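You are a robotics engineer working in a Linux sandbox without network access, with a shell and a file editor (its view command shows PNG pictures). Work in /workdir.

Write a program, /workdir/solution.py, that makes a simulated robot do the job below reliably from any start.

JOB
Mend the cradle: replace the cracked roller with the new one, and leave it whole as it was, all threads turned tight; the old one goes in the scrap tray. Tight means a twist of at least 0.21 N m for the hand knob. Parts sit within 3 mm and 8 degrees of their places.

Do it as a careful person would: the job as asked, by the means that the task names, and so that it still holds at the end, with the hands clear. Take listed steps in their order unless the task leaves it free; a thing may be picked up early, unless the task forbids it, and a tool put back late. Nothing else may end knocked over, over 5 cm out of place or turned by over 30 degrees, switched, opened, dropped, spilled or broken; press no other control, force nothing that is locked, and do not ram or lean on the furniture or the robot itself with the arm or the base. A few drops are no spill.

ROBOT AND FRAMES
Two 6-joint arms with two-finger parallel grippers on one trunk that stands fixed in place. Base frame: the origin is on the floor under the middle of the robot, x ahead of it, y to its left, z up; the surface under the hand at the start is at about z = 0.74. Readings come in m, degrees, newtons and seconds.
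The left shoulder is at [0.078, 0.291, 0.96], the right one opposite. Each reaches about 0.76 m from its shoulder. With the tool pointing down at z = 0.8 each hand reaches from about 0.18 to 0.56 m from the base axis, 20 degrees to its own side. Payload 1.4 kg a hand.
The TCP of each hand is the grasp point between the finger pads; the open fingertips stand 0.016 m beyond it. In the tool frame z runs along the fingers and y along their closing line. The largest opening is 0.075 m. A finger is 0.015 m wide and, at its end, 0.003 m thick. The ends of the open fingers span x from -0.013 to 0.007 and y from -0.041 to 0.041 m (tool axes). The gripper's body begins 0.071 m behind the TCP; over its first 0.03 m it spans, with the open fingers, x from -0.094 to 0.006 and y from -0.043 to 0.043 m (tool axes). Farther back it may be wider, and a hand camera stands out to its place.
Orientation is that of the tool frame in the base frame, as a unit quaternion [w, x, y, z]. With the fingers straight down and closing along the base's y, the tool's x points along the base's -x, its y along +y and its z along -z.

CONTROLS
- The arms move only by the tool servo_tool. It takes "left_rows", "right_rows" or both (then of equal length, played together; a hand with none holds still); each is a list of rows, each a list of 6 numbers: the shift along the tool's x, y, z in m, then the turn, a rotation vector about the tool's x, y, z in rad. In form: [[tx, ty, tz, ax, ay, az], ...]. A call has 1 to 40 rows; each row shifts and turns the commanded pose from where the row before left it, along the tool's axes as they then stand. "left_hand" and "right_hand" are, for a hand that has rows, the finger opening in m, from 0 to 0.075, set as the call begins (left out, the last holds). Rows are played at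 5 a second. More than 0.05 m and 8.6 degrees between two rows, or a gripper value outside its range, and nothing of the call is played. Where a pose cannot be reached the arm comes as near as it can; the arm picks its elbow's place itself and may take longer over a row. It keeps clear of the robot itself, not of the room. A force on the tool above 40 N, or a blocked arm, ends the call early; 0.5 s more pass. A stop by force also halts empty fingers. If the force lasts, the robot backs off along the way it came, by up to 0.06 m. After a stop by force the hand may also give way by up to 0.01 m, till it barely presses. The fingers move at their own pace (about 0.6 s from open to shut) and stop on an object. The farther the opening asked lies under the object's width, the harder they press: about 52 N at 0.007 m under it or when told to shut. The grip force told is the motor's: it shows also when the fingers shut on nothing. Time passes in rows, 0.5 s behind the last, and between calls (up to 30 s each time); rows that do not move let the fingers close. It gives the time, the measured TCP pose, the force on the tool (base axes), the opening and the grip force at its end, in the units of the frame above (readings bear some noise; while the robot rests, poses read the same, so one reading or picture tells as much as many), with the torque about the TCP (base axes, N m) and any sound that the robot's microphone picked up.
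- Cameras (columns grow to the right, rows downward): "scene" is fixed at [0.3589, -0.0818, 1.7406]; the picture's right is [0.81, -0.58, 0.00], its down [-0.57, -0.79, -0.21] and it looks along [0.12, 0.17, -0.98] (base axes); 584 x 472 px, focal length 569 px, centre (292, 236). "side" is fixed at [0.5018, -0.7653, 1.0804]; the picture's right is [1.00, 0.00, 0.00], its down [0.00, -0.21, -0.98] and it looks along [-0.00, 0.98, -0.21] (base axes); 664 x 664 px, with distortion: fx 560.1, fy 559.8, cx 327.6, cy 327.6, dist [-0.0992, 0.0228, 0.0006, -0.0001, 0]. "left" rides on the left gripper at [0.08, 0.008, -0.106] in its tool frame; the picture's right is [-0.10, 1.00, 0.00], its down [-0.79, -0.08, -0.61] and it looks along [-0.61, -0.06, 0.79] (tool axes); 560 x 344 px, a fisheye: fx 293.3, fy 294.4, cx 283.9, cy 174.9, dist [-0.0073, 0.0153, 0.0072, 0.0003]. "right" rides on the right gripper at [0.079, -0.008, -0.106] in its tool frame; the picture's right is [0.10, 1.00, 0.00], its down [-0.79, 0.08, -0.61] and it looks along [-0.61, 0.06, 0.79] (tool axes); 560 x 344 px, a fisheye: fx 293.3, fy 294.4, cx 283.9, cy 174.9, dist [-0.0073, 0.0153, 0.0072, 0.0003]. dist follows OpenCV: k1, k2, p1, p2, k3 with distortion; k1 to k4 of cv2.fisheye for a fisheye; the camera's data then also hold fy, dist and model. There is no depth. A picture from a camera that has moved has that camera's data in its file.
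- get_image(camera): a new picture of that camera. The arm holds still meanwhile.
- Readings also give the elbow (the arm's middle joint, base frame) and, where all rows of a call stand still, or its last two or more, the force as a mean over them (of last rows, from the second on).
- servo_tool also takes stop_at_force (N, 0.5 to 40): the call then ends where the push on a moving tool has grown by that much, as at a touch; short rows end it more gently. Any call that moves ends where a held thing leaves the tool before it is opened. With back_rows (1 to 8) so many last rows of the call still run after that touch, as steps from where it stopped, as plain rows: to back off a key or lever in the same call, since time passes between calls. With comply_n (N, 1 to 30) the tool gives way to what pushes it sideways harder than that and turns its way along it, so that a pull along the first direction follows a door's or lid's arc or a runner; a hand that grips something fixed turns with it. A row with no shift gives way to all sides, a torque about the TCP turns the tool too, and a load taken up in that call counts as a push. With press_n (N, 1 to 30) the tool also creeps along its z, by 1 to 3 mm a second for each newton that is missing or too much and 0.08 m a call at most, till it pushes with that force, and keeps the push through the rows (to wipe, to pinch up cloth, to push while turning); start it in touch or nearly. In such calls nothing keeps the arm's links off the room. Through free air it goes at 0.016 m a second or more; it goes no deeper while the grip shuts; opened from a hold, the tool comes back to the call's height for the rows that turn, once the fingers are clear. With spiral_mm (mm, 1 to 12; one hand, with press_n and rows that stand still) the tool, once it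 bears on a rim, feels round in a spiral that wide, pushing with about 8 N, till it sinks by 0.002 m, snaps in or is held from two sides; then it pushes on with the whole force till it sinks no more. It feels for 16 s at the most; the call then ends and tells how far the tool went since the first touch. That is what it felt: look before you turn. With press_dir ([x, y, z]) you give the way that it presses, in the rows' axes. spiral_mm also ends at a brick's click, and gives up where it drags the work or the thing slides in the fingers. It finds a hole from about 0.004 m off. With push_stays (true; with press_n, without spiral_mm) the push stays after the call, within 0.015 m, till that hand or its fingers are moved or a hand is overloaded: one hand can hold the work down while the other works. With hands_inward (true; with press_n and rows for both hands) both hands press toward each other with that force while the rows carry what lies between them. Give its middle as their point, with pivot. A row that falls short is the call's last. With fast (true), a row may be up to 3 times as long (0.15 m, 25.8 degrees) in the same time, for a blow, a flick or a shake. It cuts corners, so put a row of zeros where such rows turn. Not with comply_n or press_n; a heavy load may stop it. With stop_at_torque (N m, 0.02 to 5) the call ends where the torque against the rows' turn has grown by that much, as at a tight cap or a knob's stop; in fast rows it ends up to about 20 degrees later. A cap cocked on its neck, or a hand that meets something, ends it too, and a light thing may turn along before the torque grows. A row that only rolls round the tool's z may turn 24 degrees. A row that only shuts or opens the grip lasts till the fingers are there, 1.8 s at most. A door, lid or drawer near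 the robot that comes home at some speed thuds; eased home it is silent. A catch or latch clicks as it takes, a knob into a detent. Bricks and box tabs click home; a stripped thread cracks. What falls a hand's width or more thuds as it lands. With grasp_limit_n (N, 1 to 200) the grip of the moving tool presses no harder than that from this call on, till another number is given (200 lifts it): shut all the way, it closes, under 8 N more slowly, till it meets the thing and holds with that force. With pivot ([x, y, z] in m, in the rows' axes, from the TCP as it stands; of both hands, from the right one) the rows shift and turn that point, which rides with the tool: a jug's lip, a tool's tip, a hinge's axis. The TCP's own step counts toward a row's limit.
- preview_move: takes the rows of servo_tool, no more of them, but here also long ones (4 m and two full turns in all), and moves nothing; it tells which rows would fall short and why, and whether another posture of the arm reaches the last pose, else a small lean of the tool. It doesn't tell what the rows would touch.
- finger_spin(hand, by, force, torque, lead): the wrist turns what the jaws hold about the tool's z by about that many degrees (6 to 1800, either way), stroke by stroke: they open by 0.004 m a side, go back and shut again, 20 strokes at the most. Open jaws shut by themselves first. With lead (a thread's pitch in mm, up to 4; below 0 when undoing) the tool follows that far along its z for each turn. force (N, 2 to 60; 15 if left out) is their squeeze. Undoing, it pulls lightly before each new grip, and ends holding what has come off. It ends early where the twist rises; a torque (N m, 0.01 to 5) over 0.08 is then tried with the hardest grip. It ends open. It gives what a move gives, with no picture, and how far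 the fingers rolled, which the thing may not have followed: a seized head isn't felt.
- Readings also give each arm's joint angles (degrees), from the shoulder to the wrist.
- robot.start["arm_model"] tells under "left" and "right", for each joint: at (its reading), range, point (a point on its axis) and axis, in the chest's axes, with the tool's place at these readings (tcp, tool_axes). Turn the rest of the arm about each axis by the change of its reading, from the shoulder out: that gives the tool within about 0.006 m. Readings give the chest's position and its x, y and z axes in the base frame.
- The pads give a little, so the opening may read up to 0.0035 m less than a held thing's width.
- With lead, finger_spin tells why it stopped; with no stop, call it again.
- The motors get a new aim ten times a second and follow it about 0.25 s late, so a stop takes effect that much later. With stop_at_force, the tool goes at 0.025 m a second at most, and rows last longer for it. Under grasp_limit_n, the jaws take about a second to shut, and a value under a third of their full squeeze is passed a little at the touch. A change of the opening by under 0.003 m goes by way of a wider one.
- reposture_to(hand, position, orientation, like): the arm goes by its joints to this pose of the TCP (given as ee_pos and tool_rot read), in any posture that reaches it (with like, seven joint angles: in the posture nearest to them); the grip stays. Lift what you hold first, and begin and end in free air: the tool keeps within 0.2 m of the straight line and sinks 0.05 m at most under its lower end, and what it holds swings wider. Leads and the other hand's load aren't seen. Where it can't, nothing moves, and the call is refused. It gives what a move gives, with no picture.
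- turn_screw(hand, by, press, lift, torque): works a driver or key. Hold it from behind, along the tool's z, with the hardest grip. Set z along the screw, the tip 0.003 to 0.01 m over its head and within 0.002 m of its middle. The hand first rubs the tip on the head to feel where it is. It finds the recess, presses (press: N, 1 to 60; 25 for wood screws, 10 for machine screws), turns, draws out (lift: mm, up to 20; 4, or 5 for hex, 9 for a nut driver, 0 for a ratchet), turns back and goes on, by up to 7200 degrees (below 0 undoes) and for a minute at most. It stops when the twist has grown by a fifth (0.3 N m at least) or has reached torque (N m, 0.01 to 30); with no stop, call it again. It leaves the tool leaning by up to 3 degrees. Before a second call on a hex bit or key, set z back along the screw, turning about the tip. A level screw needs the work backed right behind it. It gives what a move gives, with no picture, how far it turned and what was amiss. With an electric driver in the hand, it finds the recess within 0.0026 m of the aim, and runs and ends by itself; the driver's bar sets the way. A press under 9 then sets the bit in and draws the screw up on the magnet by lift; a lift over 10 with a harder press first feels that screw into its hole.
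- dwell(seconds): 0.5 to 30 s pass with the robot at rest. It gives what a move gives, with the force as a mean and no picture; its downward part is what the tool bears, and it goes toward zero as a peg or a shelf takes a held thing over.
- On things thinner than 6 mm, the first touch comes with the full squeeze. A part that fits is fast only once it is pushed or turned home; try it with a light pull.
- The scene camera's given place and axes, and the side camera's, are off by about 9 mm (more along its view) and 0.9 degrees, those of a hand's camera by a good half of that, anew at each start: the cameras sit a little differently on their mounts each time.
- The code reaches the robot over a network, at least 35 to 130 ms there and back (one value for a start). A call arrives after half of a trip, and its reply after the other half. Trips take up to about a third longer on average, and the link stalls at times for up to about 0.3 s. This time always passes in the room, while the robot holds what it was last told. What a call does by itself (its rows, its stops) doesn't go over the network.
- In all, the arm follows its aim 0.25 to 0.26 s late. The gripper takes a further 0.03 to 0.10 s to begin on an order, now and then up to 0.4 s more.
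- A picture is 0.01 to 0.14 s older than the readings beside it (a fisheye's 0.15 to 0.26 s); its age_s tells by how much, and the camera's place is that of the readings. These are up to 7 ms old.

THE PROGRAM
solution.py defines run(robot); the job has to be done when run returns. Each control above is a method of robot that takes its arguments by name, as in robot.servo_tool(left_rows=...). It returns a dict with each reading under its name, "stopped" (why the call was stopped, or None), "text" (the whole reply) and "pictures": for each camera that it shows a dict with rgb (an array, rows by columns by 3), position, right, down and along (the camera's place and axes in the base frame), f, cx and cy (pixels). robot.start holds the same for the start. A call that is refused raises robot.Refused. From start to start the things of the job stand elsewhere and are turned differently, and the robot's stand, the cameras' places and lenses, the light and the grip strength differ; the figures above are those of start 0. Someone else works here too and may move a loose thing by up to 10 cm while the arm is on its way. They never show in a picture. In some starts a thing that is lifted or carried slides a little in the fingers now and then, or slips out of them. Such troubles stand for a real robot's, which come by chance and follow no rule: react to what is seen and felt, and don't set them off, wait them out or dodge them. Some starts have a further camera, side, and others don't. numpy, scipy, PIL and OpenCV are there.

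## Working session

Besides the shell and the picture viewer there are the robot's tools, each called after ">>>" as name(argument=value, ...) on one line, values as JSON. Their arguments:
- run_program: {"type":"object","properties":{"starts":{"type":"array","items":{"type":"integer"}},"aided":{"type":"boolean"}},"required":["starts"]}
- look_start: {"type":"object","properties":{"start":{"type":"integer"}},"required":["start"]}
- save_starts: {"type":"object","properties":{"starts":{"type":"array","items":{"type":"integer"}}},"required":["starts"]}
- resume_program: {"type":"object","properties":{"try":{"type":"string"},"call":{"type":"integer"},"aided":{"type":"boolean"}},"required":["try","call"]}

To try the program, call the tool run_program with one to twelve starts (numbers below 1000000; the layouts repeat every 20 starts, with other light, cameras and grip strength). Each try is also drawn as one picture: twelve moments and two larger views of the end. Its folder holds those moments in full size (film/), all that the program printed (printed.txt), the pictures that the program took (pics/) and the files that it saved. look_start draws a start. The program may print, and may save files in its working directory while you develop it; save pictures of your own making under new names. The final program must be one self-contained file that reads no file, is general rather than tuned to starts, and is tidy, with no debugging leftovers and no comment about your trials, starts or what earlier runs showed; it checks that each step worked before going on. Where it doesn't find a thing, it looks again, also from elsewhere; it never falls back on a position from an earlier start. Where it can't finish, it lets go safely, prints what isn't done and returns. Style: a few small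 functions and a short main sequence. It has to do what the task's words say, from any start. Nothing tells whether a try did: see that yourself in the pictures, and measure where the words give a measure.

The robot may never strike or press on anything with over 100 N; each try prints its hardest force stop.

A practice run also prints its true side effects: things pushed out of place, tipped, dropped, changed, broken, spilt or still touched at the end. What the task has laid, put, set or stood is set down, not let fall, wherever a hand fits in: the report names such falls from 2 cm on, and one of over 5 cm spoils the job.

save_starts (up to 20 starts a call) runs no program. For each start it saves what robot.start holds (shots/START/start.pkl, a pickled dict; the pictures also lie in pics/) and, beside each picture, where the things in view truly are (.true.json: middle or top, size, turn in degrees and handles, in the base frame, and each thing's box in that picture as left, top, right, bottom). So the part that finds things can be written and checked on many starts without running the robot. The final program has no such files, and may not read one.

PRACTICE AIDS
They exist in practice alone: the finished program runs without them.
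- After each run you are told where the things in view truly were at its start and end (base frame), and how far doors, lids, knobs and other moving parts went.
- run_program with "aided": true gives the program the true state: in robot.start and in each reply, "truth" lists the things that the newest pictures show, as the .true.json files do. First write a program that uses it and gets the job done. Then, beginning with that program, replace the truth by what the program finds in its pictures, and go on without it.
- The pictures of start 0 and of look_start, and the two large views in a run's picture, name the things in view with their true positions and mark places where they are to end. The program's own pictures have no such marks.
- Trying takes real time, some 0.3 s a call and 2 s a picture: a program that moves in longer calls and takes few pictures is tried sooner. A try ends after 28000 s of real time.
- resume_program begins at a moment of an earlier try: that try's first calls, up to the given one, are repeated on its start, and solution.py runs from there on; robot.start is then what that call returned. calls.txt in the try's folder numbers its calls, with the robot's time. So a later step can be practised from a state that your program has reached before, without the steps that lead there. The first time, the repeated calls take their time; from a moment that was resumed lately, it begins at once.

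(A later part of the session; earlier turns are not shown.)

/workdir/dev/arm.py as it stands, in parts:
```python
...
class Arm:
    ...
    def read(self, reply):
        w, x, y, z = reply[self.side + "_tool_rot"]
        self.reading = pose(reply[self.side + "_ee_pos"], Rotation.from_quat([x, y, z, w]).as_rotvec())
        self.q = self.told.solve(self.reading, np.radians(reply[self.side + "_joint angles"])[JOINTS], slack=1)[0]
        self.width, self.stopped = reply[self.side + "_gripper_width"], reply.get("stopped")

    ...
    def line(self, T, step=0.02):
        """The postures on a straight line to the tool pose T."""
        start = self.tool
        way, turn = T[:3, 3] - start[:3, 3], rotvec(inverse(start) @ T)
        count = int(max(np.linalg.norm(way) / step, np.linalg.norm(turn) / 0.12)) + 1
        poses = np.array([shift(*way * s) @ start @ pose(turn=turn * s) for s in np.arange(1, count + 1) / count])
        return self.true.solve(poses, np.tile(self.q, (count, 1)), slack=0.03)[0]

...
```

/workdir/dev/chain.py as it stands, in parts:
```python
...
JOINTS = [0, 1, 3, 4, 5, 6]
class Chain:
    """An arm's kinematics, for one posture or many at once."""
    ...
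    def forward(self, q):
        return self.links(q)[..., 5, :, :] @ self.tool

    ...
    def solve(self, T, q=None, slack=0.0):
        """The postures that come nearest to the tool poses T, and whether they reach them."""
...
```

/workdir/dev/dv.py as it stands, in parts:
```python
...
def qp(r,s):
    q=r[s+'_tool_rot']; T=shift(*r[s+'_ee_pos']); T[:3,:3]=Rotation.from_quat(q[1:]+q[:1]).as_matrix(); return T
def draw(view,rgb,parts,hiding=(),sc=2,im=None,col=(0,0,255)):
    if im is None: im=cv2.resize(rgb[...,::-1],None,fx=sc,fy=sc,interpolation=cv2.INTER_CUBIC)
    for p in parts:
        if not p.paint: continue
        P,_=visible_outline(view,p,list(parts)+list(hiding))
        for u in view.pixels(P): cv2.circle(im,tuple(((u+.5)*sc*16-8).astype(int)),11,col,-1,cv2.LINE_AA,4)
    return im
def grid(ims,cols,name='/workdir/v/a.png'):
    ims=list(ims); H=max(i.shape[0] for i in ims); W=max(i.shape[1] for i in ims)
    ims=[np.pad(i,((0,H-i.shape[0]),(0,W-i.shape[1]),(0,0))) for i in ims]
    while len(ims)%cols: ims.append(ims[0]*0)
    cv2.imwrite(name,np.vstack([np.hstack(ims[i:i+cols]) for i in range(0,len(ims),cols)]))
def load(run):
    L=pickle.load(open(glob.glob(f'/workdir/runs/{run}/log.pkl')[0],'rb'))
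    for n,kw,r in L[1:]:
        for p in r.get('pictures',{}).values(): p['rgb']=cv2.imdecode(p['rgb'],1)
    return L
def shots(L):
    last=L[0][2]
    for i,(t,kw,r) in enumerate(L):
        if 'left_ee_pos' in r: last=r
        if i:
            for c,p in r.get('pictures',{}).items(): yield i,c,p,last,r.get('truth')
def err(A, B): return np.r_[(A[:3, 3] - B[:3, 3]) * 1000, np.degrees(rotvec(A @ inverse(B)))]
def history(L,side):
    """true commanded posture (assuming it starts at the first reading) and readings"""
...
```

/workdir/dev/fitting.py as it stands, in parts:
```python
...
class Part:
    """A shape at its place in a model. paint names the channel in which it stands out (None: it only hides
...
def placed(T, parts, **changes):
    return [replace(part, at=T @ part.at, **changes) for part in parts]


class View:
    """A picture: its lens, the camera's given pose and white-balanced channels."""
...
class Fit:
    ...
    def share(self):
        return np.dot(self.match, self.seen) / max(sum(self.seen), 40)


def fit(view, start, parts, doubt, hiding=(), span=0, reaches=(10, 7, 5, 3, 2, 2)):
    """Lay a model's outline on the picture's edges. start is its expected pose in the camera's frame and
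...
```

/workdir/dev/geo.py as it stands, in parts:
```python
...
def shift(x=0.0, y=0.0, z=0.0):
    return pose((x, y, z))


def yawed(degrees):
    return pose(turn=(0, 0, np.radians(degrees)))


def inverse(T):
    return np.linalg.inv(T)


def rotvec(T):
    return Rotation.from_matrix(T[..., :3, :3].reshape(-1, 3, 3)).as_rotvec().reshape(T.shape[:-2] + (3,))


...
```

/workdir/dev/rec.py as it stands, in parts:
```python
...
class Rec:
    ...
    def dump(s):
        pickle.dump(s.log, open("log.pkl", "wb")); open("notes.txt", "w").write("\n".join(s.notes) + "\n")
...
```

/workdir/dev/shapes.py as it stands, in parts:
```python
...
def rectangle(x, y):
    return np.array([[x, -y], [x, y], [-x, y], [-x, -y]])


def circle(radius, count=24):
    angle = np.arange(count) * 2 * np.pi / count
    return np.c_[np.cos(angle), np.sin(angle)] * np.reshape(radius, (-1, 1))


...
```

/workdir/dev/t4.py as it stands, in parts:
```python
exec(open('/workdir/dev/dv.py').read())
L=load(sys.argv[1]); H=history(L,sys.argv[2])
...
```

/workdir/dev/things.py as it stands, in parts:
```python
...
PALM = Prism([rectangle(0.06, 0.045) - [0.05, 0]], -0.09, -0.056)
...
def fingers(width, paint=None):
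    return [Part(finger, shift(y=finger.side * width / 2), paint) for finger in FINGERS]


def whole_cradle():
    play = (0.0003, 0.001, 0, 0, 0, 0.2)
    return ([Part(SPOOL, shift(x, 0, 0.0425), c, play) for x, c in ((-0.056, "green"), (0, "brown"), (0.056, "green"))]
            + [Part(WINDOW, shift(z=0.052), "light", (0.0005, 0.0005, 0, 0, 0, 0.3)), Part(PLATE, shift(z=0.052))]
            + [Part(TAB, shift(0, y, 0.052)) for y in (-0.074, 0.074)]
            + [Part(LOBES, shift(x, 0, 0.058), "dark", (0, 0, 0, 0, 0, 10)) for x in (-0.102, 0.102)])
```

>>> run_program(starts=[2,4])

```text
start 2: the program ran to its end; ended at 141 s after 110 calls; force stops 0; side effects: none; picture: runs/008_start2/film.png
truly, at the start (base frame, m): roller cradle middle [0.443, -0.042, 0.775], turned -1.0 degrees; roller middle [0.387, -0.041, 0.782], turned -1.0 degrees; roller middle [0.742, -0.207, 0.767], turned -145.0 degrees; roller middle [0.499, -0.043, 0.782], turned -1.0 degrees; keeper frame middle [0.443, -0.042, 0.807], turned -1.0 degrees; hand knob middle [0.341, -0.04, 0.806], turned -1.0 degrees; hand knob middle [0.545, -0.044, 0.806], turned -1.0 degrees; cracked roller middle [0.443, -0.042, 0.782], turned -1.0 degrees; turn scrap top [0.301, 0.195, 0.744], turned -51.0 degrees; scrap tray middle [0.301, 0.195, 0.757], turned -51.0 degrees; roller leaflet middle [0.674, 0.199, 0.873], turned -34.0 degrees
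truly, at the end (base frame, m): roller cradle middle [0.443, -0.042, 0.775], turned -1.0 degrees; roller middle [0.387, -0.041, 0.782], turned -1.0 degrees; roller middle [0.742, -0.207, 0.767], turned -145.0 degrees; roller middle [0.499, -0.043, 0.782], turned -1.0 degrees; keeper frame middle [0.443, -0.042, 0.807], turned -1.0 degrees; hand knob middle [0.341, -0.04, 0.806], turned -1.0 degrees; hand knob middle [0.545, -0.044, 0.806], turned -1.0 degrees; cracked roller middle [0.443, -0.042, 0.782], turned -1.0 degrees; turn scrap top [0.301, 0.195, 0.744], turned -51.0 degrees; scrap tray middle [0.301, 0.195, 0.757], turned -51.0 degrees; roller leaflet middle [0.674, 0.199, 0.873], turned -34.0 degrees

start 4: the program ran to its end; ended at 141 s after 110 calls; force stops 0; side effects: none; picture: runs/008_start4/film.png
truly, at the start (base frame, m): roller cradle middle [0.427, 0.111, 0.775], turned -33.0 degrees; roller middle [0.38, 0.141, 0.782], turned -33.0 degrees; roller middle [0.629, -0.034, 0.764], turned 48.0 degrees; roller middle [0.474, 0.08, 0.782], turned -33.0 degrees; keeper frame middle [0.427, 0.111, 0.807], turned -33.0 degrees; hand knob middle [0.341, 0.166, 0.806], turned -33.0 degrees; hand knob middle [0.512, 0.055, 0.806], turned -33.0 degrees; cracked roller middle [0.427, 0.111, 0.782], turned -33.0 degrees; turn scrap top [0.233, 0.237, 0.744], turned -28.0 degrees; scrap tray middle [0.233, 0.237, 0.757], turned -28.0 degrees; roller leaflet middle [0.702, 0.176, 0.873], turned -42.0 degrees
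truly, at the end (base frame, m): roller cradle middle [0.427, 0.111, 0.775], turned -33.0 degrees; roller middle [0.38, 0.141, 0.782], turned -33.0 degrees; roller middle [0.629, -0.034, 0.764], turned 48.0 degrees; roller middle [0.474, 0.08, 0.782], turned -33.0 degrees; keeper frame middle [0.427, 0.111, 0.807], turned -33.0 degrees; hand knob middle [0.341, 0.166, 0.806], turned -33.0 degrees; hand knob middle [0.512, 0.055, 0.806], turned -33.0 degrees; cracked roller middle [0.427, 0.111, 0.782], turned -33.0 degrees; turn scrap top [0.233, 0.237, 0.744], turned -28.0 degrees; scrap tray middle [0.233, 0.237, 0.757], turned -28.0 degrees; roller leaflet middle [0.702, 0.176, 0.873], turned -42.0 degrees
```

```bash
cd /workdir/dev; cat > t5.py <<'E'
exec(open('/workdir/dev/dv.py').read())
import matplotlib; matplotlib.use('Agg'); import matplotlib.pyplot as plt
fig,ax=plt.subplots(8,6,figsize=(19,15))
for r,run in enumerate(('008_start2','008_start4')):
    H=history(load(run),'right')
    for k in range(2):
        h=H[55*k:55*k+55]; c=np.array([x[1] for x in h]); q=np.array([x[2] for x in h]); n=np.array([x[4] for x in h]); c0=c[0]
        for j in range(6):
            A=ax[r*4+k*2,j]; A.plot(c[:30,j]-c0[j],q[:30,j]-c0[j],'.-'); A.grid()
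            A=ax[r*4+k*2+1,j]; i=np.arange(30,55); d=np.sign(c[i,j]-c[i-1,j]); 
            A.scatter(i-30,(c-q)[i,j],c=np.where(d>0,'r',np.where(d<0,'b','k'))); A.grid(); A.set_xticks(range(0,26,5))
plt.tight_layout(); plt.savefig('/workdir/v/a.png',dpi=95)
E
python t5.py
```

```text
Traceback (most recent call last):
  File "/workdir/dev/t5.py", line 2, in <module>
    import matplotlib; matplotlib.use('Agg'); import matplotlib.pyplot as plt
    ^^^^^^^^^^^^^^^^^
ModuleNotFoundError: No module named 'matplotlib'
```

View /workdir/v/a.png

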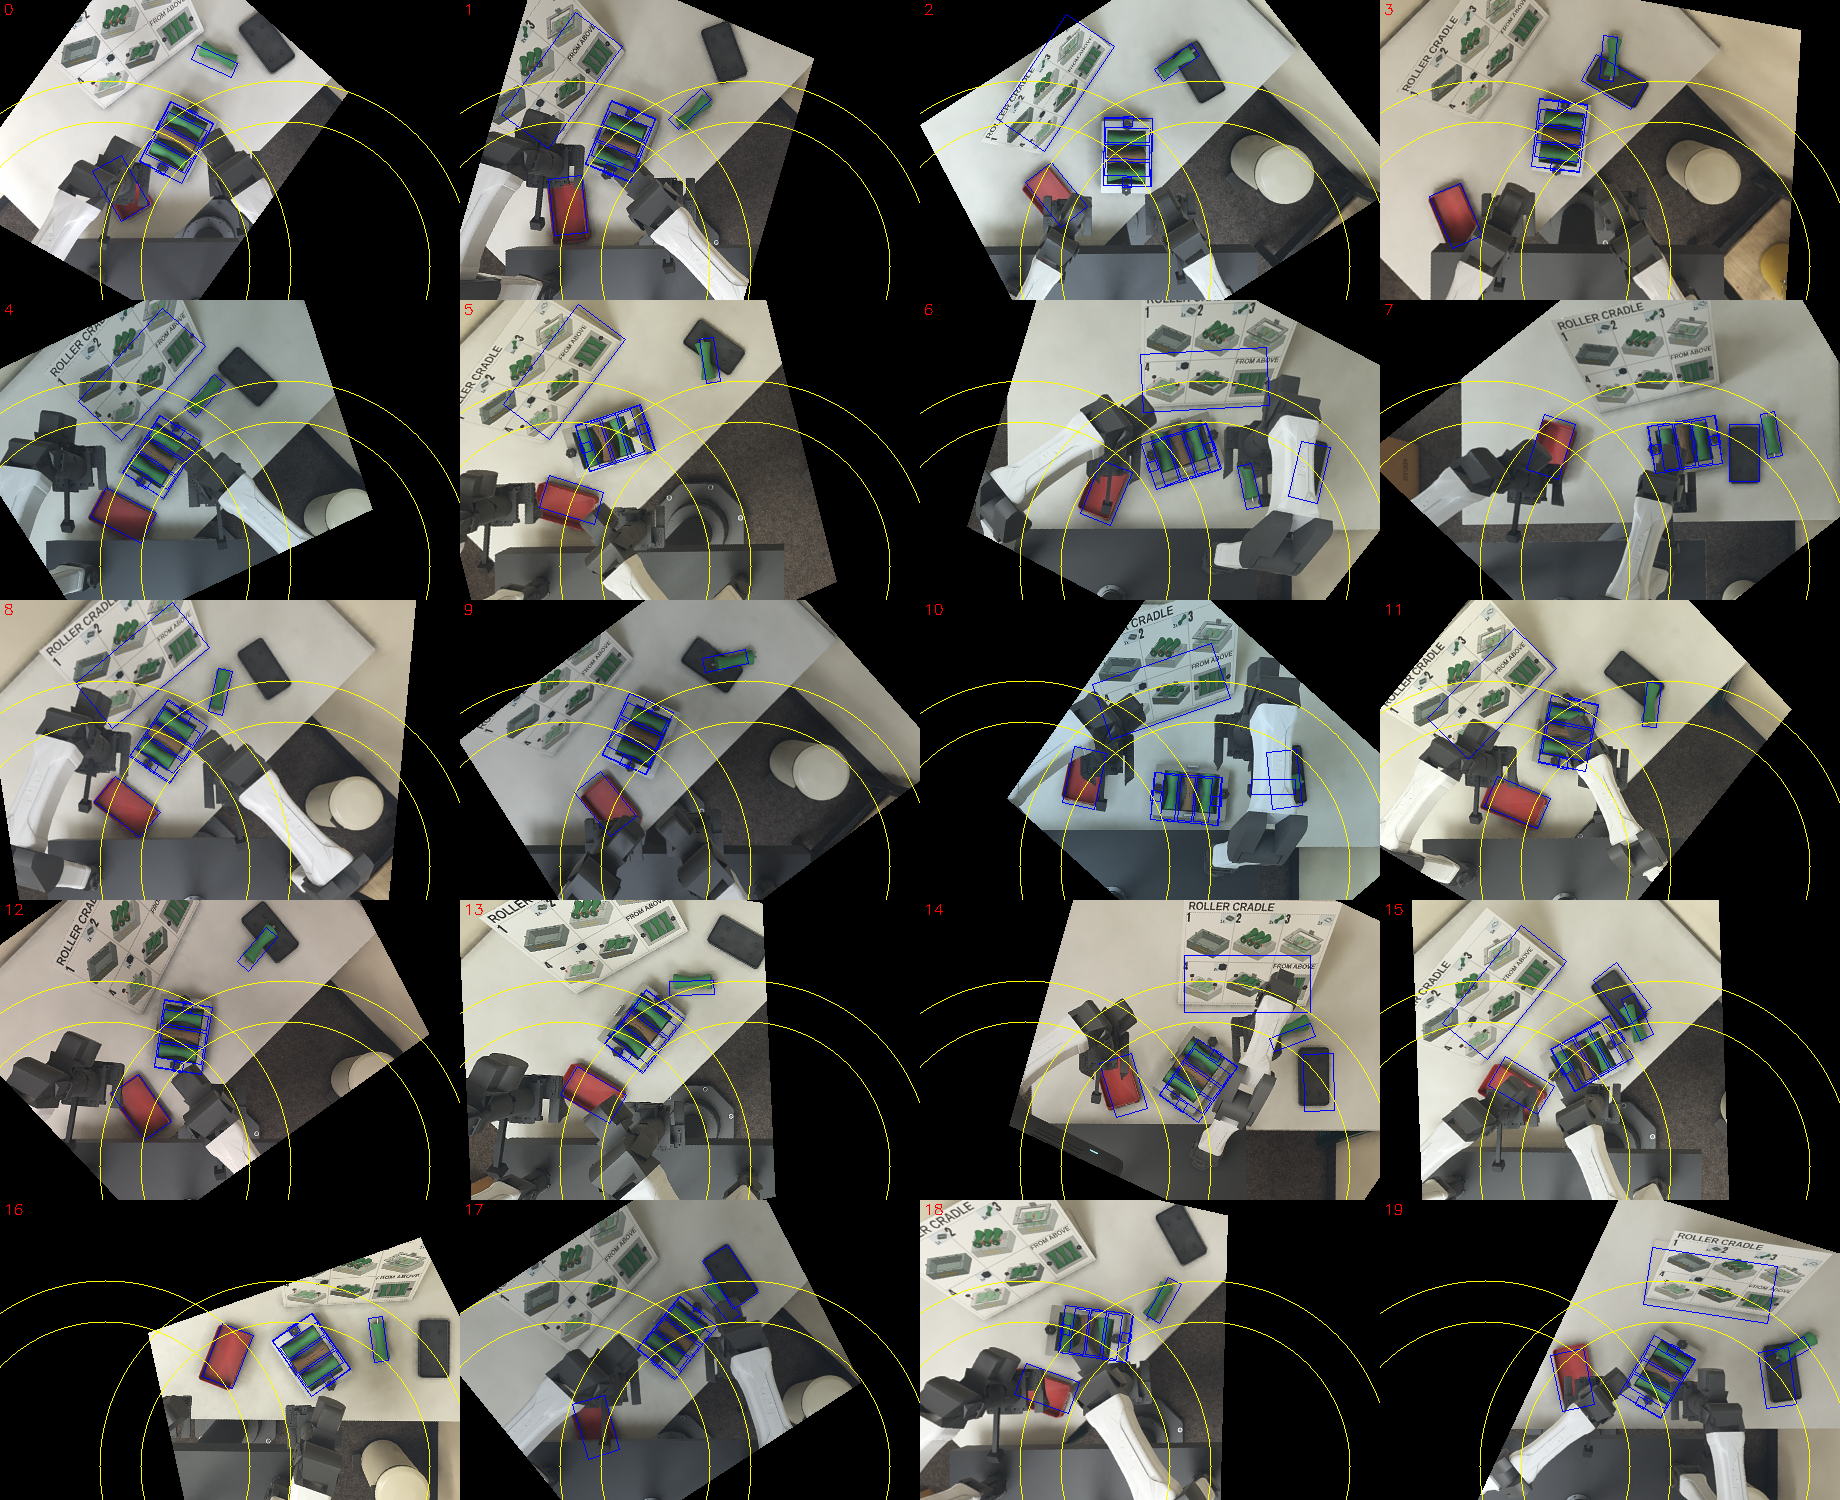

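```bash
cd /workdir/dev; cat >> dv.py <<'E'
def plot(x,y,cols=None,line=True,W=300,H=170,step=1):
    im=np.full((H,W,3),255,np.uint8); x=np.array(x,float);y=np.array(y,float)
    f=lambda v,a,n:(v-a.min())/max(np.ptp(a),1e-9)*(n-30)+15
    for g in np.arange(np.ceil(y.min()/step),y.max()/step)*step:
        yy=int(H-f(g,y,H)); cv2.line(im,(0,yy),(W,yy),(210,210,210)); cv2.putText(im,'%g'%g,(0,yy),0,.35,(0,0,0))
    P=np.c_[f(x,x,W),H-f(y,y,H)].astype(np.int32)
    if line: cv2.polylines(im,[P],False,(120,120,120),1,cv2.LINE_AA)
    for i,p in enumerate(P): cv2.circle(im,tuple(map(int,p)),2,(0,0,0) if cols is None else cols[i],-1)
    cv2.rectangle(im,(0,0),(W-1,H-1),(0,0,0)); return im
E
cat > t5.py <<'E'
exec(open('/workdir/dev/dv.py').read())
ims=[]
for r,run in enumerate(('008_start2','008_start4')):
    H=history(load(run),'right')
    for k in range(2):
        h=H[55*k:55*k+55]; c=np.array([x[1] for x in h]); q=np.array([x[2] for x in h]); n=np.array([x[4] for x in h]); c0=c[0]
        ims+=[plot(c[:30,j]-c0[j],q[:30,j]-c0[j],step=.5) for j in range(6)]
        i=np.arange(30,55)
        ims+=[plot(i,(c-q)[i,j],[(0,0,255) if d>1e-3 else (255,0,0) if d<-1e-3 else (0,0,0) for d in c[i,j]-c[i-1,j]],False,step=.5) for j in range(6)]
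grid(ims,6)
E
python t5.py
```

```text
(no output)
```

View /workdir/v/a.png

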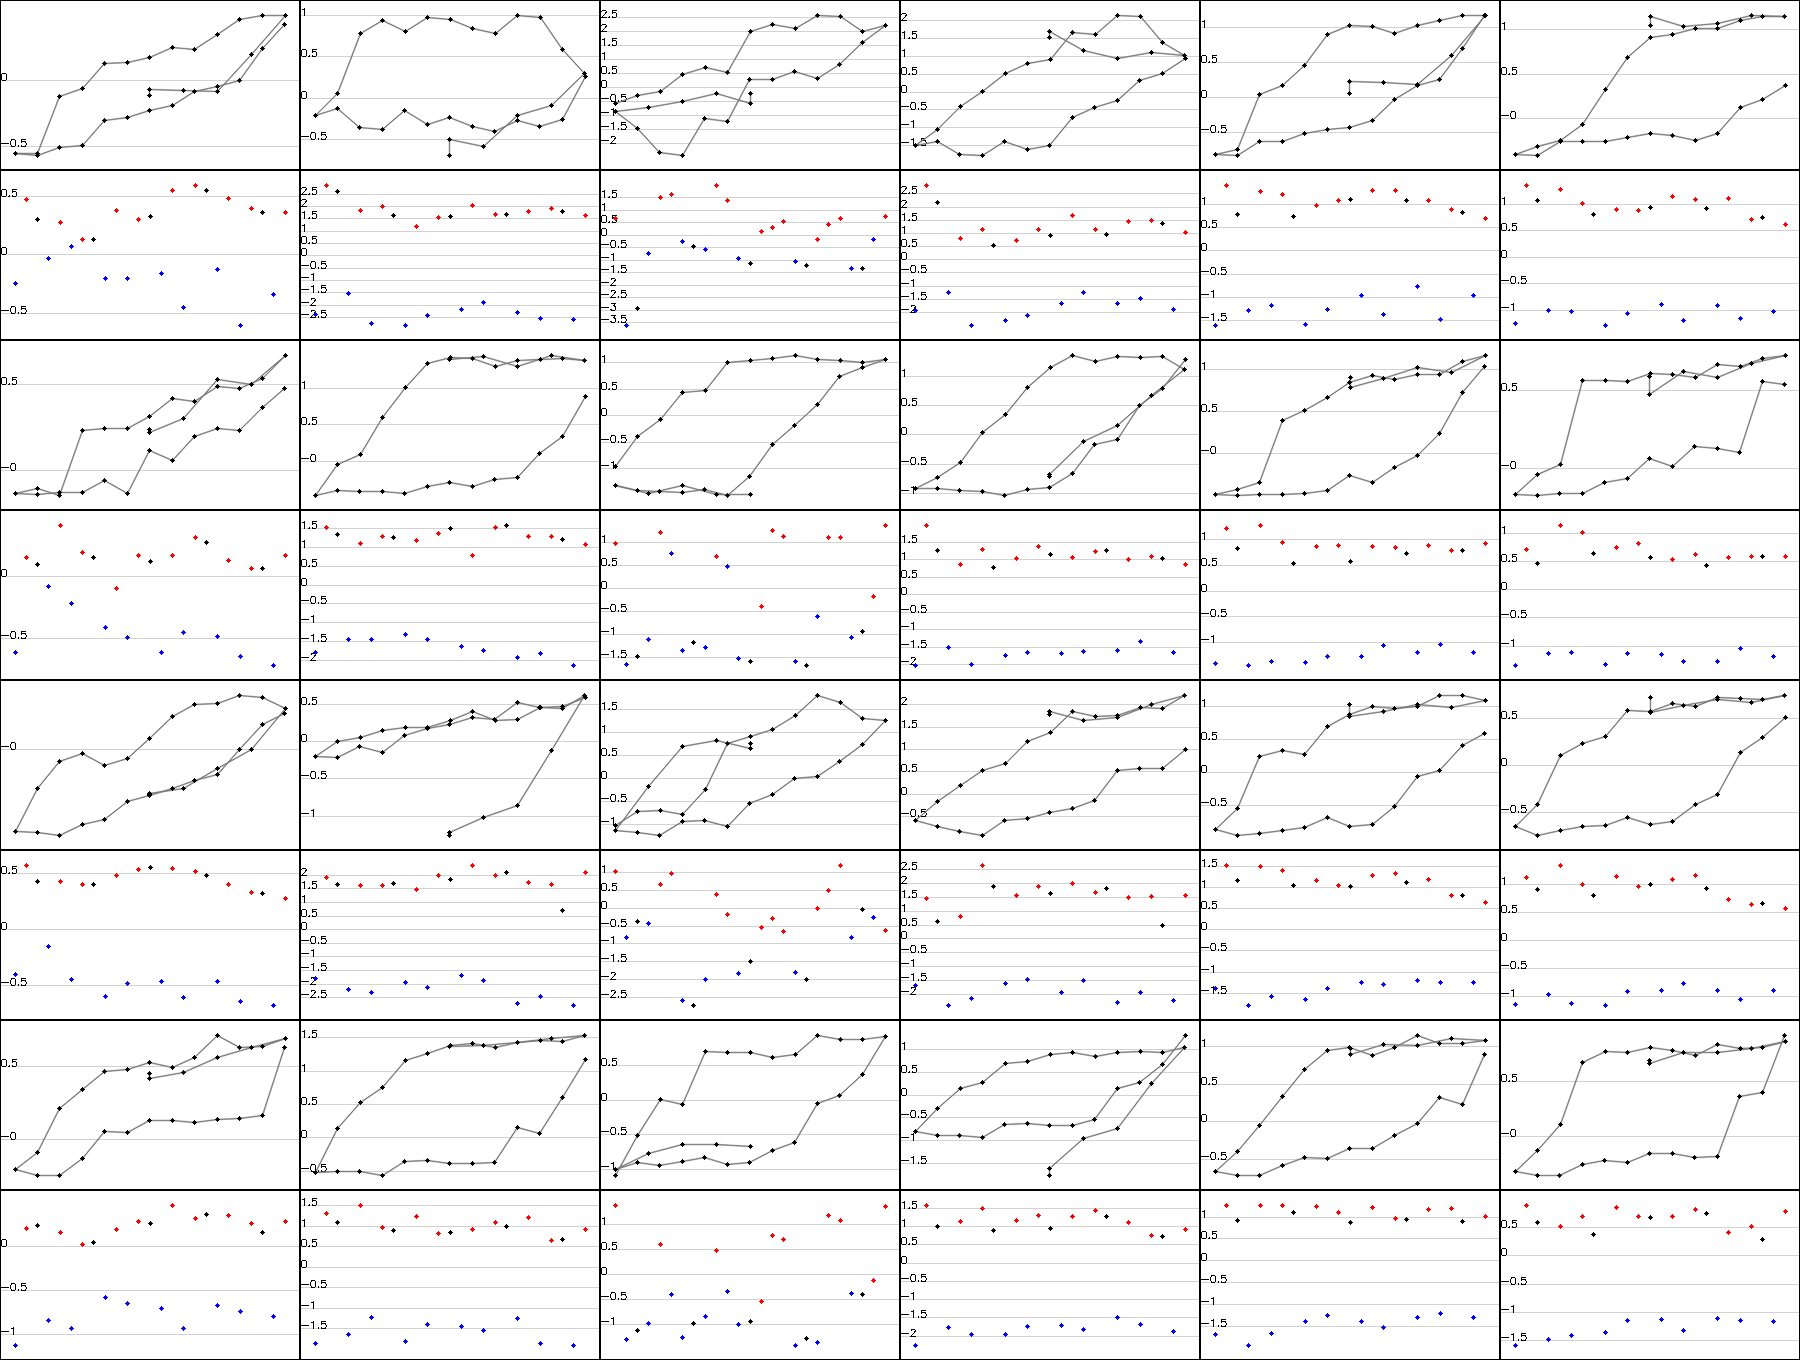

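```bash
cd /workdir/dev; python - <<'E'
exec(open('/workdir/dev/dv.py').read())
L=load('008_start2'); H=history(L,'right'); ch=Chain(L[0][2],'right')
c0=H[0][1]
for i,c,q,rd,n,r in H[:55]:
    T=ch.forward(np.radians(c)); 
    print('%2d %2d'%(i,n),'c',(c-c0)[1:4],'q',(q-c0)[1:4],'rd',(rd-c0)[1:4],'e',err(qp(r,'right'),T)[:3].round(1),'F',r['right_wrist_force'],r['time_s'])
E
```

```text
 1 18 c [0. 0. 0.] q [-0.69 -0.21  1.54] rd [-0.6 -0.3  1.6] e [-4.6  3.2  4.7] F [-1.4, 2.3, -0.6] 4.2
 2  1 c [0. 0. 0.] q [-0.5  -0.56  1.69] rd [-0.6 -0.3  1.5] e [-4.2  2.9  4.9] F [-2.0, 1.2, 0.2] 5.0
 3  1 c [ 0.54 -0.53  0.58] q [-0.58 -0.21  1.16] rd [-0.6 -0.2  1.2] e [-3.9  1.2  7.5] F [-5.4, 4.0, -1.5] 5.8
 4  1 c [ 1.08 -1.05  1.15] q [-0.21 -0.5   0.94] rd [ 0.  -0.9  1.2] e [-2.7 -1.1  9.3] F [-4.1, 3.3, -2.1] 6.7
 5  1 c [ 1.61 -1.57  1.72] q [-0.1 -0.7  1.1] rd [ 0.  -0.8  1.2] e [-1.9 -0.9 12.2] F [-4.7, 2.8, -1.1] 7.5
 6  1 c [ 2.15 -2.1   2.3 ] q [ 0.29 -0.84  1.04] rd [ 0.3 -1.   1.1] e [-0.6 -1.5 12.5] F [-4.1, 3.3, -2.2] 8.2
 7  1 c [ 1.79 -1.75  1.92] q [ 0.58 -1.47  1.38] rd [ 0.7 -1.7  1.5] e [-0.1 -1.1 11. ] F [-5.9, 3.9, -3.9] 9.0
 8  1 c [ 1.43 -1.4   1.53] q [ 0.97 -2.32  2.11] rd [ 0.8 -2.   1.9] e [-0.2 -0.3  9.1] F [0.3, 0.9, 0.7] 9.8
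 9  1 c [ 1.08 -1.05  1.15] q [ 1.   -2.4   2.16] rd [ 0.8 -2.   1.9] e [-0.6 -0.4  7.2] F [0.3, -0.5, -0.9] 10.6
10  1 c [ 0.72 -0.7   0.77] q [ 0.78 -1.11  1.62] rd [ 0.9 -1.3  1.8] e [-2.2  0.6  0.2] F [1.6, -1.1, 1.3] 11.3
11  1 c [ 0.36 -0.35  0.38] q [ 0.84 -1.2   1.66] rd [ 0.9 -1.4  1.8] e [-2.   1.1 -1.8] F [3.1, -3.2, 1.9] 12.1
12  1 c [ 0. -0.  0.] q [0.95 0.29 0.92] rd [1.  0.3 0.9] e [ -3.2   2.  -12.8] F [4.4, -3.6, 1.9] 12.9
13  1 c [-0.36  0.35 -0.38] q [0.97 0.27 0.79] rd [0.9 0.5 0.6] e [ -2.7   2.2 -14.6] F [-1.9, 0.8, -0.9] 13.6
14  1 c [-0.72  0.7  -0.77] q [0.8  0.56 0.52] rd [0.9 0.3 0.7] e [ -1.8   3.5 -16.4] F [1.8, -1.5, 0.6] 14.4
15  1 c [-1.07  1.05 -1.15] q [0.94 0.31 0.01] rd [0.9 0.2 0.1] e [ -0.3   1.4 -17.1] F [6.0, -3.3, 2.2] 15.3
16  1 c [-1.43  1.4  -1.53] q [ 0.77  0.82 -0.42] rd [ 0.8  0.7 -0.4] e [ -0.3   1.7 -20. ] F [6.0, -3.6, 1.3] 16.1
17  1 c [-1.79  1.75 -1.92] q [ 0.05  1.6  -1.04] rd [ 0.   1.7 -1.2] e [ -1.5   0.8 -18.7] F [5.8, -4.8, 1.4] 16.9
18  1 c [-2.15  2.1  -2.3 ] q [-0.22  2.21 -1.5 ] rd [-0.2  2.2 -1.5] e [ -1.2   1.7 -21.2] F [1.5, -1.4, -0.6] 17.7
19  1 c [-1.79  1.75 -1.92] q [-0.12  2.   -1.38] rd [-0.2  2.1 -1.4] e [ -1.4   0.8 -18.9] F [5.2, -2.4, 0.7] 18.5
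20  1 c [-1.43  1.4  -1.53] q [-0.35  2.53 -1.74] rd [-0.2  2.3 -1.5] e [ -1.8   0.5 -17.3] F [0.4, 1.3, -1.7] 19.2
21  1 c [-1.07  1.05 -1.15] q [-0.38  2.58 -1.76] rd [-0.2  2.3 -1.5] e [ -2.   -0.1 -15.2] F [-0.1, 1.1, -1.3] 20.0
22  1 c [-0.72  0.7  -0.77] q [-0.15  2.09 -1.38] rd [-0.2  2.3 -1.6] e [ -1.2   0.5 -13.1] F [-1.5, 0.7, -1.9] 20.8
23  1 c [-0.36  0.35 -0.38] q [-0.32  2.22 -1.62] rd [-0.3  2.2 -1.6] e [-1.  -0.4 -9.7] F [-3.0, 2.2, -2.2] 21.5
24  1 c [ 0. -0.  0.] q [-0.23  1.99 -1.48] rd [-0.3  2.1 -1.6] e [-0.8 -0.9 -7.4] F [-1.3, 0.3, -1.5] 22.3
25  1 c [ 0.36 -0.35  0.38] q [-0.35  0.54 -0.72] rd [-0.3  0.5 -0.7] e [-0.2 -2.2  3.4] F [-2.5, 2.0, -2.6] 23.1
26  1 c [ 0.72 -0.7   0.77] q [-0.4   0.72 -0.44] rd [-0.3  0.5 -0.2] e [-1.5 -1.8  4.2] F [-3.5, 2.4, -2.1] 24.1
27  1 c [ 1.08 -1.05  1.15] q [-0.28  0.46 -0.23] rd [-0.3  0.5 -0.3] e [-1.7 -2.6  6.3] F [-3.8, 1.9, -1.9] 24.9
28  1 c [ 1.43 -1.4   1.53] q [-0.35 -0.13  0.33] rd [-0.4 -0.1  0.3] e [-2.  -2.6 11.6] F [-4.8, 3.4, -2.8] 25.7
29  1 c [ 1.79 -1.75  1.92] q [-0.25 -0.29  0.52] rd [-0.3 -0.1  0.4] e [-1.6 -2.2 13.3] F [-3.1, 2.9, -1.9] 26.4
30  1 c [ 2.15 -2.1   2.3 ] q [ 0.26 -0.55  0.95] rd [ 0.2 -0.5  0.9] e [-1.8 -2.2 11.2] F [-4.2, 3.2, -1.6] 27.4
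31  1 c [-2.1   1.55 -1.72] q [0.29 0.91 0.21] rd [0.2 1.1 0.1] e [ -3.7   1.6 -23.1] F [5.5, -4.4, 1.1] 28.2
32  1 c [ 2.7  -2.21  2.92] q [-0.18  1.39  0.08] rd [-0.2  1.4  0.1] e [-1.4 -1.1 10.6] F [-5.1, 4.4, -1.9] 29.0
33  5 c [ 2.7  -2.21  2.92] q [0.07 0.72 0.73] rd [-0.1  1.   0.5] e [-1.7 -0.7 11.1] F [-5.4, 3.6, -2.7] 30.5
34  2 c [-1.79 -2.45 -1.93] q [-0.25 -1.72 -0.69] rd [-0.2 -1.8 -0.6] e [ -4.9   0.9 -22.9] F [1.7, -0.8, 0.3] 31.6
35  2 c [2.3  1.54 1.86] q [0.46 0.02 1.06] rd [0.4 0.1 1. ] e [ 5.5 -4.5 28.3] F [0.4, 1.2, 1.9] 32.6
36  2 c [-2.25  2.8  -2.97] q [ 0.5   1.19 -0.5 ] rd [ 0.4  1.4 -0.7] e [ -4.5  -0.4 -21.6] F [3.5, -3.6, 1.0] 33.5
37  2 c [ 2.26 -1.68  2.64] q [ 0.25 -1.41  1.51] rd [ 0.2 -1.2  1.4] e [ 2.9 -0.5 19.7] F [-5.5, 4.4, -2.4] 34.5
38  5 c [ 2.26 -1.68  2.64] q [ 0.62 -1.23  2.1 ] rd [ 0.6 -1.3  2.2] e [ 0.2  0.1 13.8] F [-5.3, 2.9, -2.5] 36.1
39  2 c [-2.91 -2.71 -2.17] q [-0.1  -2.15  0.14] rd [ 0.  -2.3  0.2] e [ -5.6   2.8 -36.8] F [0.5, -0.9, -2.0] 37.0
40  4 c [2.19 2.01 2.86] q [0.98 0.01 2.12] rd [0.9 0.2 2. ] e [ 5.8 -6.7 24.8] F [-0.2, 0.4, 1.1] 38.4
41  4 c [-2.83  2.52 -2.01] q [-0.42  1.15  0.11] rd [-0.5  1.2  0. ] e [ -2.4   1.  -19. ] F [4.2, -3.3, 1.9] 39.8
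42  4 c [ 1.95 -2.08  2.73] q [ 0.39 -1.13  1.57] rd [ 0.2 -0.9  1.4] e [ 0.4 -1.1 11.2] F [-5.6, 3.5, -3.3] 41.2
43  5 c [ 1.95 -2.08  2.73] q [ 0.35 -0.94  1.79] rd [ 0.4 -1.   1.8] e [-0.8 -0.4  9.9] F [-6.2, 3.7, -2.8] 42.7
44  4 c [-2.01 -1.62 -2.45] q [ 0.16 -1.76 -0.78] rd [ 0.3 -2.2 -0.5] e [ -2.9   1.9 -24.3] F [3.0, -2.1, 0.3] 44.1
45  4 c [2.97 1.98 1.84] q [0.93 1.67 0.14] rd [0.9 1.6 0.2] e [ 4.1 -6.7 24.2] F [0.3, -0.4, 1.3] 45.5
46  8 c [-2.99  2.15 -2.25] q [-1.12  1.6  -1.01] rd [-1.1  1.5 -0.9] e [ -0.2   2.2 -17.3] F [4.2, -4.5, 3.0] 47.6
47  8 c [ 2.35 -2.48  2.35] q [ 0.67 -1.44  1.18] rd [ 0.5 -1.1  1. ] e [-1.4 -2.9 11.9] F [-4.6, 4.1, -1.6] 49.8
48  5 c [ 2.35 -2.48  2.35] q [ 0.67 -1.25  1.37] rd [ 0.6 -1.2  1.3] e [-2.3 -2.1 10.4] F [-5.4, 4.3, -2.8] 51.4
49  8 c [-2.7  -2.42 -2.91] q [-0.41 -2.24 -1.24] rd [-0.3 -2.5 -1.1] e [ -2.7   2.1 -28. ] F [2.0, -1.3, -1.3] 53.7
50  8 c [3.01 1.52 2.82] q [1.19 1.1  1.35] rd [1.2 1.2 1.3] e [ 3.9 -6.2 22.2] F [0.1, -1.1, 2.2] 55.8
51 16 c [-3.01  2.66 -2.77] q [-0.47  1.99 -1.3 ] rd [-0.5  2.  -1.3] e [  0.3   3.2 -23.5] F [1.2, -1.2, -1.0] 59.6
52 16 c [ 2.95 -1.85  2.4 ] q [ 1.02 -0.52  0.93] rd [ 1.1 -0.6  1. ] e [-0.3 -2.3 13.1] F [-5.6, 3.4, -3.0] 63.4
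53  5 c [ 2.95 -1.85  2.4 ] q [ 1.15 -0.52  1.03] rd [ 1.2 -0.7  1.2] e [-0.5 -2.  11.6] F [-4.7, 3.6, -2.7] 64.9
54 16 c [-2.7  -2.3  -1.74] q [-0.14 -2.1   0.14] rd [-0.1 -2.2  0.3] e [ -2.2   3.8 -30.8] F [-0.1, 0.3, -1.1] 68.7
55 16 c [2.42 2.71 1.79] q [0.76 1.98 0.74] rd [0.8 2.  0.8] e [ 3.6 -5.5 21.8] F [-1.6, 1.7, -0.4] 72.5
```

```bash
cd /workdir/dev; cat > t6.py <<'E'
exec(open('/workdir/dev/dv.py').read())
def jac(ch,q):
    T=ch.forward(q); return np.array([np.r_[(ch.forward(q+e*1e-5)-T)[:3,3],rotvec(ch.forward(q+e*1e-5)@inverse(T))]/1e-5 for e in np.eye(6)])
ims=[]
for run in('008_start2','008_start4'):
  L=load(run); H=history(L,'right'); ch=Chain(L[0][2],'right')
  for k in range(2):
    h=H[55*k:55*k+55]
    tau=np.array([jac(ch,np.radians(q))@np.r_[r['right_wrist_force'],r['right_wrist_torque']] for i,c,q,rd,n,r in h])
    s=np.array([c-q for i,c,q,rd,n,r in h])
    ims+=[plot(s[:,j],tau[:,j],[(0,0,255)]*30+[(255,0,0)]*25,False,step=[1,1,1,.2,.2,.05][j],H=260) for j in range(6)]
    print([np.polyfit(s[:,j],tau[:,j],1) for j in range(6)])
grid(ims,6)
E
python t6.py
```

```text
[array([-0.22, -0.01]), array([0.18, 0.34]), array([-0.76,  0.16]), array([0.56, 0.32]), array([0.  , 0.01]), array([-0.05,  0.  ])]
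[array([-0.26, -0.01]), array([0.16, 0.11]), array([-0.81,  0.  ]), array([ 0.39, -0.02]), array([ 0.03, -0.  ]), array([-0.06, -0.01])]
[array([-0.37, -0.01]), array([0.18, 0.23]), array([-0.87,  0.03]), array([0.39, 0.44]), array([0.02, 0.02]), array([-0.07, -0.  ])]
[array([-0.35, -0.07]), array([0.14, 0.17]), array([-0.9 ,  0.03]), array([0.31, 0.  ]), array([0.05, 0.01]), array([-0.07, -0.02])]
```

View /workdir/v/a.png

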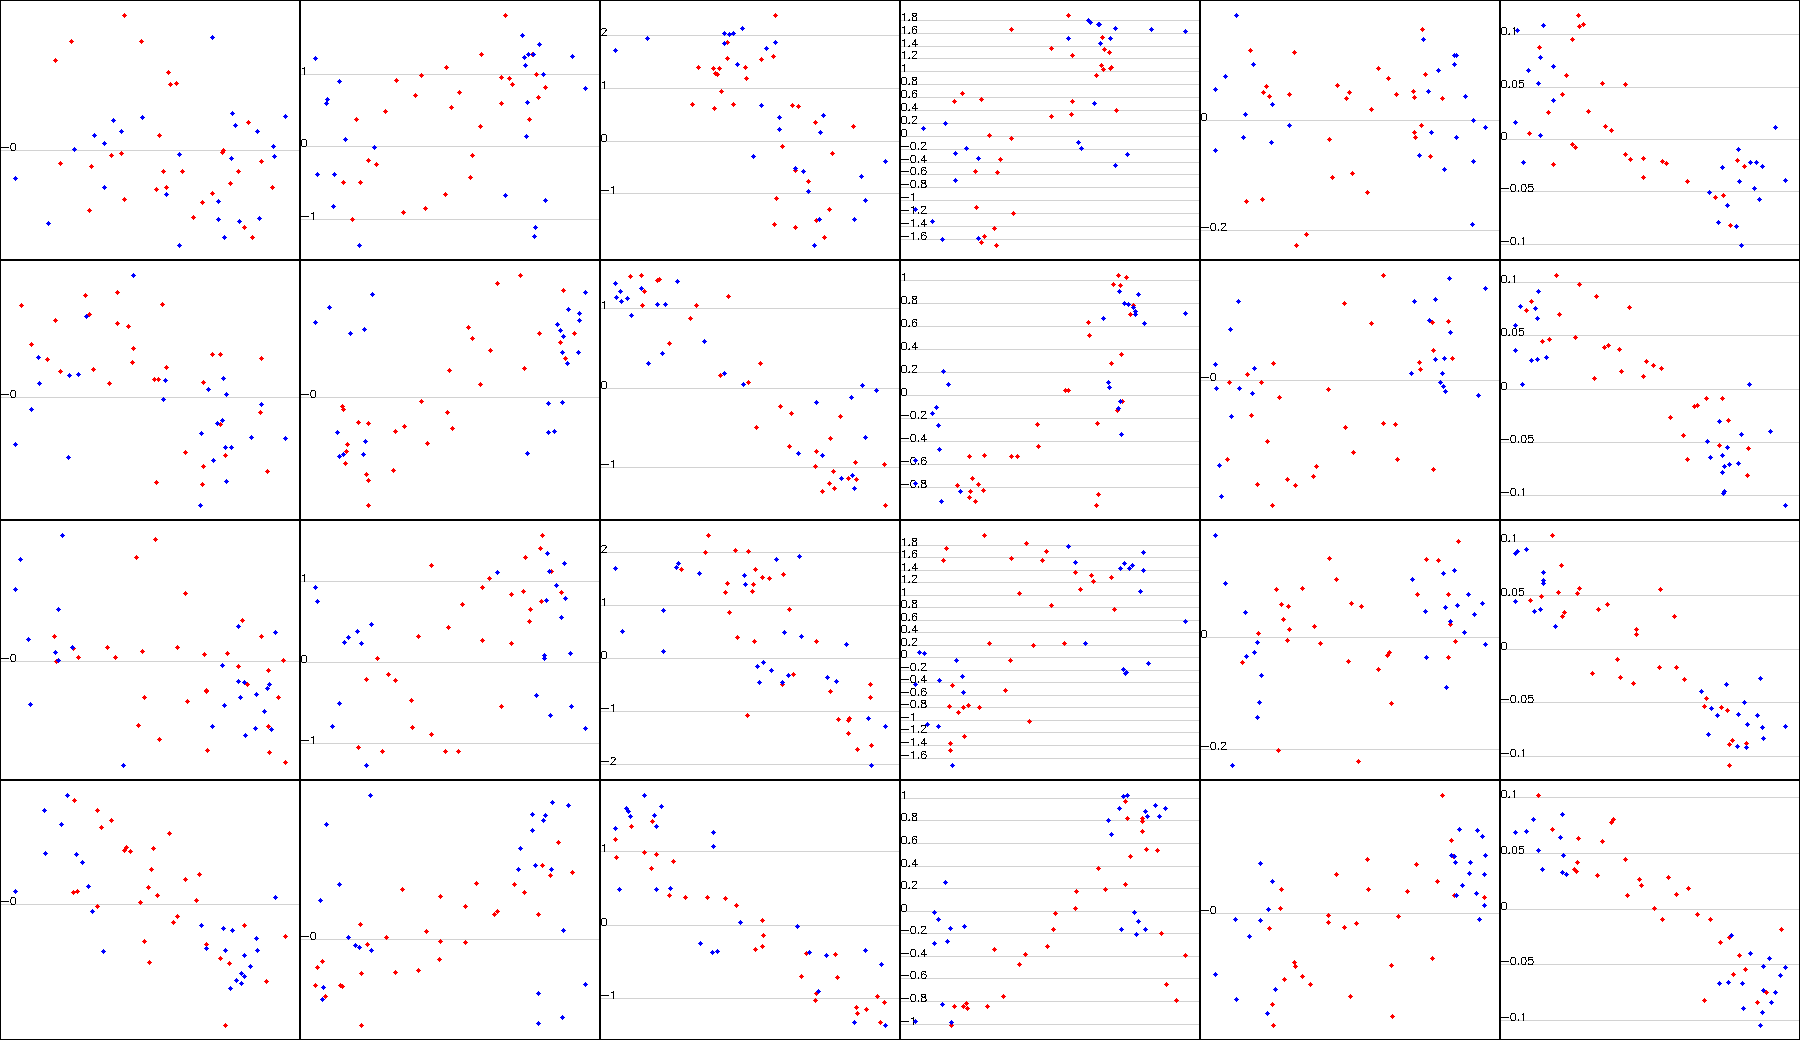

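```bash
cd /workdir/dev; cat > t7.py <<'E'
exec(open('/workdir/dev/dv.py').read())
OUT={}
for run in sorted(glob.glob('../runs/007*')):
    run=run.split('/')[-1]; L=load(run); S=list(shots(L)); cr=[t for t in L[0][2]['truth'] if t['name']=='roller cradle'][0]
    W=shift(*cr['centre'][:2],.74)@yawed(cr['yaw'])
    for side in('left','right'):
        X=[s for s in S if s[1]==side]
        if not X: continue
        V=[View(s[2]) for s in X]; ch=Chain(L[0][2],side)
        M=[fit(v,inverse(v.pose)@qp(s[3],side),fingers(s[3][side+'_gripper_width'],'dark'),(.005,.005,.005,.35,.35,.35),span=18) for v,s in zip(V,X)]
        m=max(M,key=Fit.share).pose; rec=[]
        for v,s in zip(V,X):
            R=qp(s[3],side); hid=placed(m,fingers(s[3][side+'_gripper_width'])+[Part(PALM,np.eye(4))])
            g=fit(v,m@inverse(R)@W,whole_cradle(),(.02,.02,.02,5,5,5),hid,span=45)
            q=ch.solve(R,np.radians(s[3][side+'_joint angles'])[JOINTS],slack=1)[0]
            rec.append((q,W@inverse(g.pose)@m,g.share(),sum(g.seen)))
        good=[inverse(f.pose)[:3,3]*1000 for f in M if f.share()>.8]
        print(run,side,'mount',np.array([f.share() for f in M]),np.std(good,0) if good else None,'cradle',np.array([r[2] for r in rec]),flush=True)
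        OUT[run,side]=(ch,rec)
pickle.dump({k:v[1] for k,v in OUT.items()},open('err.pkl','wb'))
E
time python t7.py
```

```text
007_start0 left mount [1.   0.9  0.56 0.91 1.   0.95 0.84 0.95] [0.14 0.06 0.32] cradle [0.93 0.94 0.9  0.91 0.89 0.9  0.96 0.92]
007_start0 right mount [1.   0.78 0.96 0.98 1.   0.85 0.96 1.  ] [0.11 0.07 0.34] cradle [0.97 0.89 0.89 0.94 0.94 0.93 0.94 0.95]
007_start1 left mount [0.95 0.97 0.8  0.88 0.97 0.9  0.97 0.95] [0.12 0.05 0.31] cradle [0.93 0.96 0.91 0.88 0.94 0.91 0.92 0.9 ]
007_start1 right mount [1.   0.9  0.98 0.98 1.   0.9  0.94 1.  ] [0.14 0.1  0.16] cradle [0.96 0.85 0.92 0.94 0.91 0.88 0.96 0.95]
007_start10 left mount [0.83 1.   0.61 0.76 0.98 0.89 0.43 0.76] [0.03 0.08 0.14] cradle [0.91 0.93 0.88 0.91 0.92 0.95 0.89 0.9 ]
007_start10 right mount [1.   0.87 1.   1.   0.85 0.75 1.   0.87] [0.07 0.08 0.18] cradle [0.93 0.75 0.98 0.78 0.96 0.88 0.95 0.91]
007_start12 left mount [0.98 0.9  0.48 0.9  1.   0.85 0.66 1.  ] [0.09 0.09 0.19] cradle [0.94 0.93 0.95 0.86 0.97 0.87 0.91 0.95]
007_start12 right mount [0.68 0.68 0.82 0.8  0.8  0.62 0.78 0.75] [0. 0. 0.] cradle [0.97 0.91 0.92 0.97 0.86 0.9  0.94 0.95]
007_start17 left mount [1.   0.82 0.69 0.93 1.   0.93 0.71 1.  ] [0.08 0.1  0.2 ] cradle [0.93 0.92 0.87 0.88 0.91 0.92 0.9  0.9 ]
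007_start17 right mount [0.93 0.9  0.95 0.88 0.88 0.93 0.95 0.93] [0.12 0.15 0.46] cradle [0.95 0.84 0.94 0.95 0.93 0.88 0.96 0.94]
007_start19 right mount [1.   0.98 1.   1.   1.   1.   1.   1.  ] [0.05 0.15 0.23] cradle [0.98 0.9  0.95 0.95 0.96 0.95 0.98 0.98]
007_start2 left mount [1.   1.   0.56 1.   1.   0.93 0.62 1.  ] [0.08 0.14 0.13] cradle [0.97 0.95 0.98 0.9  0.99 0.94 0.93 0.95]
007_start2 right mount [1.   1.   0.96 0.96 1.   1.   1.   1.  ] [0.11 0.08 0.22] cradle [0.97 0.97 0.97 0.97 0.96 0.98 1.   0.98]
007_start3 left mount [0.45 0.45 0.11 0.45 0.45 0.45 0.3  0.5 ] None cradle [0.94 0.94 0.93 0.87 0.97 0.88 0.93 0.92]
007_start3 right mount [0.86 0.85 0.83 0.81 0.79 0.78 0.81 0.81] [0.06 0.12 0.28] cradle [0.84 0.85 0.84 0.85 0.86 0.85 0.82 0.84]
007_start4 left mount [0.72 0.8  0.85 0.72 0.7  0.82 0.8  0.88] [0.17 0.07 0.12] cradle [0.96 0.95 0.91 0.85 0.94 0.93 0.91 0.92]
007_start4 right mount [0.88 0.8  0.72 0.88 0.95 0.68 0.88 0.88] [0.1  0.12 0.18] cradle [0.96 0.84 0.94 0.89 0.92 0.87 0.99 0.97]
007_start5 left mount [0.85 1.   0.91 0.77 0.83 0.96 0.79 0.87] [0.13 0.09 0.28] cradle [0.93 0.97 0.85 0.97 0.91 0.97 0.93 0.96]
007_start5 right mount [0.95 0.88 0.9  0.9  0.95 0.72 0.95 0.95] [0.05 0.11 0.17] cradle [0.9  0.77 0.98 0.79 0.94 0.84 0.98 0.88]
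007_start7 right mount [1.   0.85 0.54 0.96 0.98 1.   0.8  0.98] [1.52 1.17 2.37] cradle [0.92 0.76 0.86 0.92 0.88 0.91 0.85 0.88]
007_start9 left mount [0.85 1.   0.61 0.89 0.87 1.   0.76 0.85] [0.11 0.11 0.42] cradle [0.94 0.97 0.89 0.89 0.95 0.89 0.91 0.92]
007_start9 right mount [0.98 0.89 0.96 1.   0.98 0.89 1.   1.  ] [0.1  0.14 0.27] cradle [0.97 0.88 0.92 0.95 0.91 0.85 0.96 0.93]
real	0m29.409s
user	0m49.010s
sys	0m0.142s
```

```bash
cd /workdir/dev; cat > t8.py <<'E'
exec(open('/workdir/dev/dv.py').read())
ims=[]
for run,side,ks in(('007_start3','left',(0,4)),('007_start7','right',(0,1)),('007_start12','right',(0,2))):
    L=load(run); X=[s for s in shots(L) if s[1]==side]
    for k in ks:
        s=X[k]; v=View(s[2]); F=fingers(s[3][side+'_gripper_width'],'dark'); T0=inverse(v.pose)@qp(s[3],side)
        f=fit(v,T0,F,(.005,.005,.005,.35,.35,.35),span=18); print(run,f.share(),err(inverse(f.pose),inverse(T0)))
        im=draw(v,s[2]['rgb'],placed(T0,F),sc=1.6,col=(255,0,0)); ims.append(draw(v,None,placed(f.pose,F),sc=1.6,im=im))
grid(ims,2)
E
python t8.py
```

```text
007_start3 0.45 [ 2.46 -2.95  0.83 -0.03  0.02  0.02]
007_start3 0.45 [ 2.32 -2.97  0.78 -0.02  0.02  0.01]
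007_start7 1.0 [-5.98  0.89  8.72  0.29  0.   -0.14]
007_start7 0.8478260869565217 [-6.59  0.13  8.61  0.26  0.01 -0.1 ]
007_start12 0.675 [ 3.14  2.15 -2.99 -0.02 -0.02 -0.02]
007_start12 0.825 [ 3.19  1.73 -2.32  0.03 -0.03 -0.04]
```

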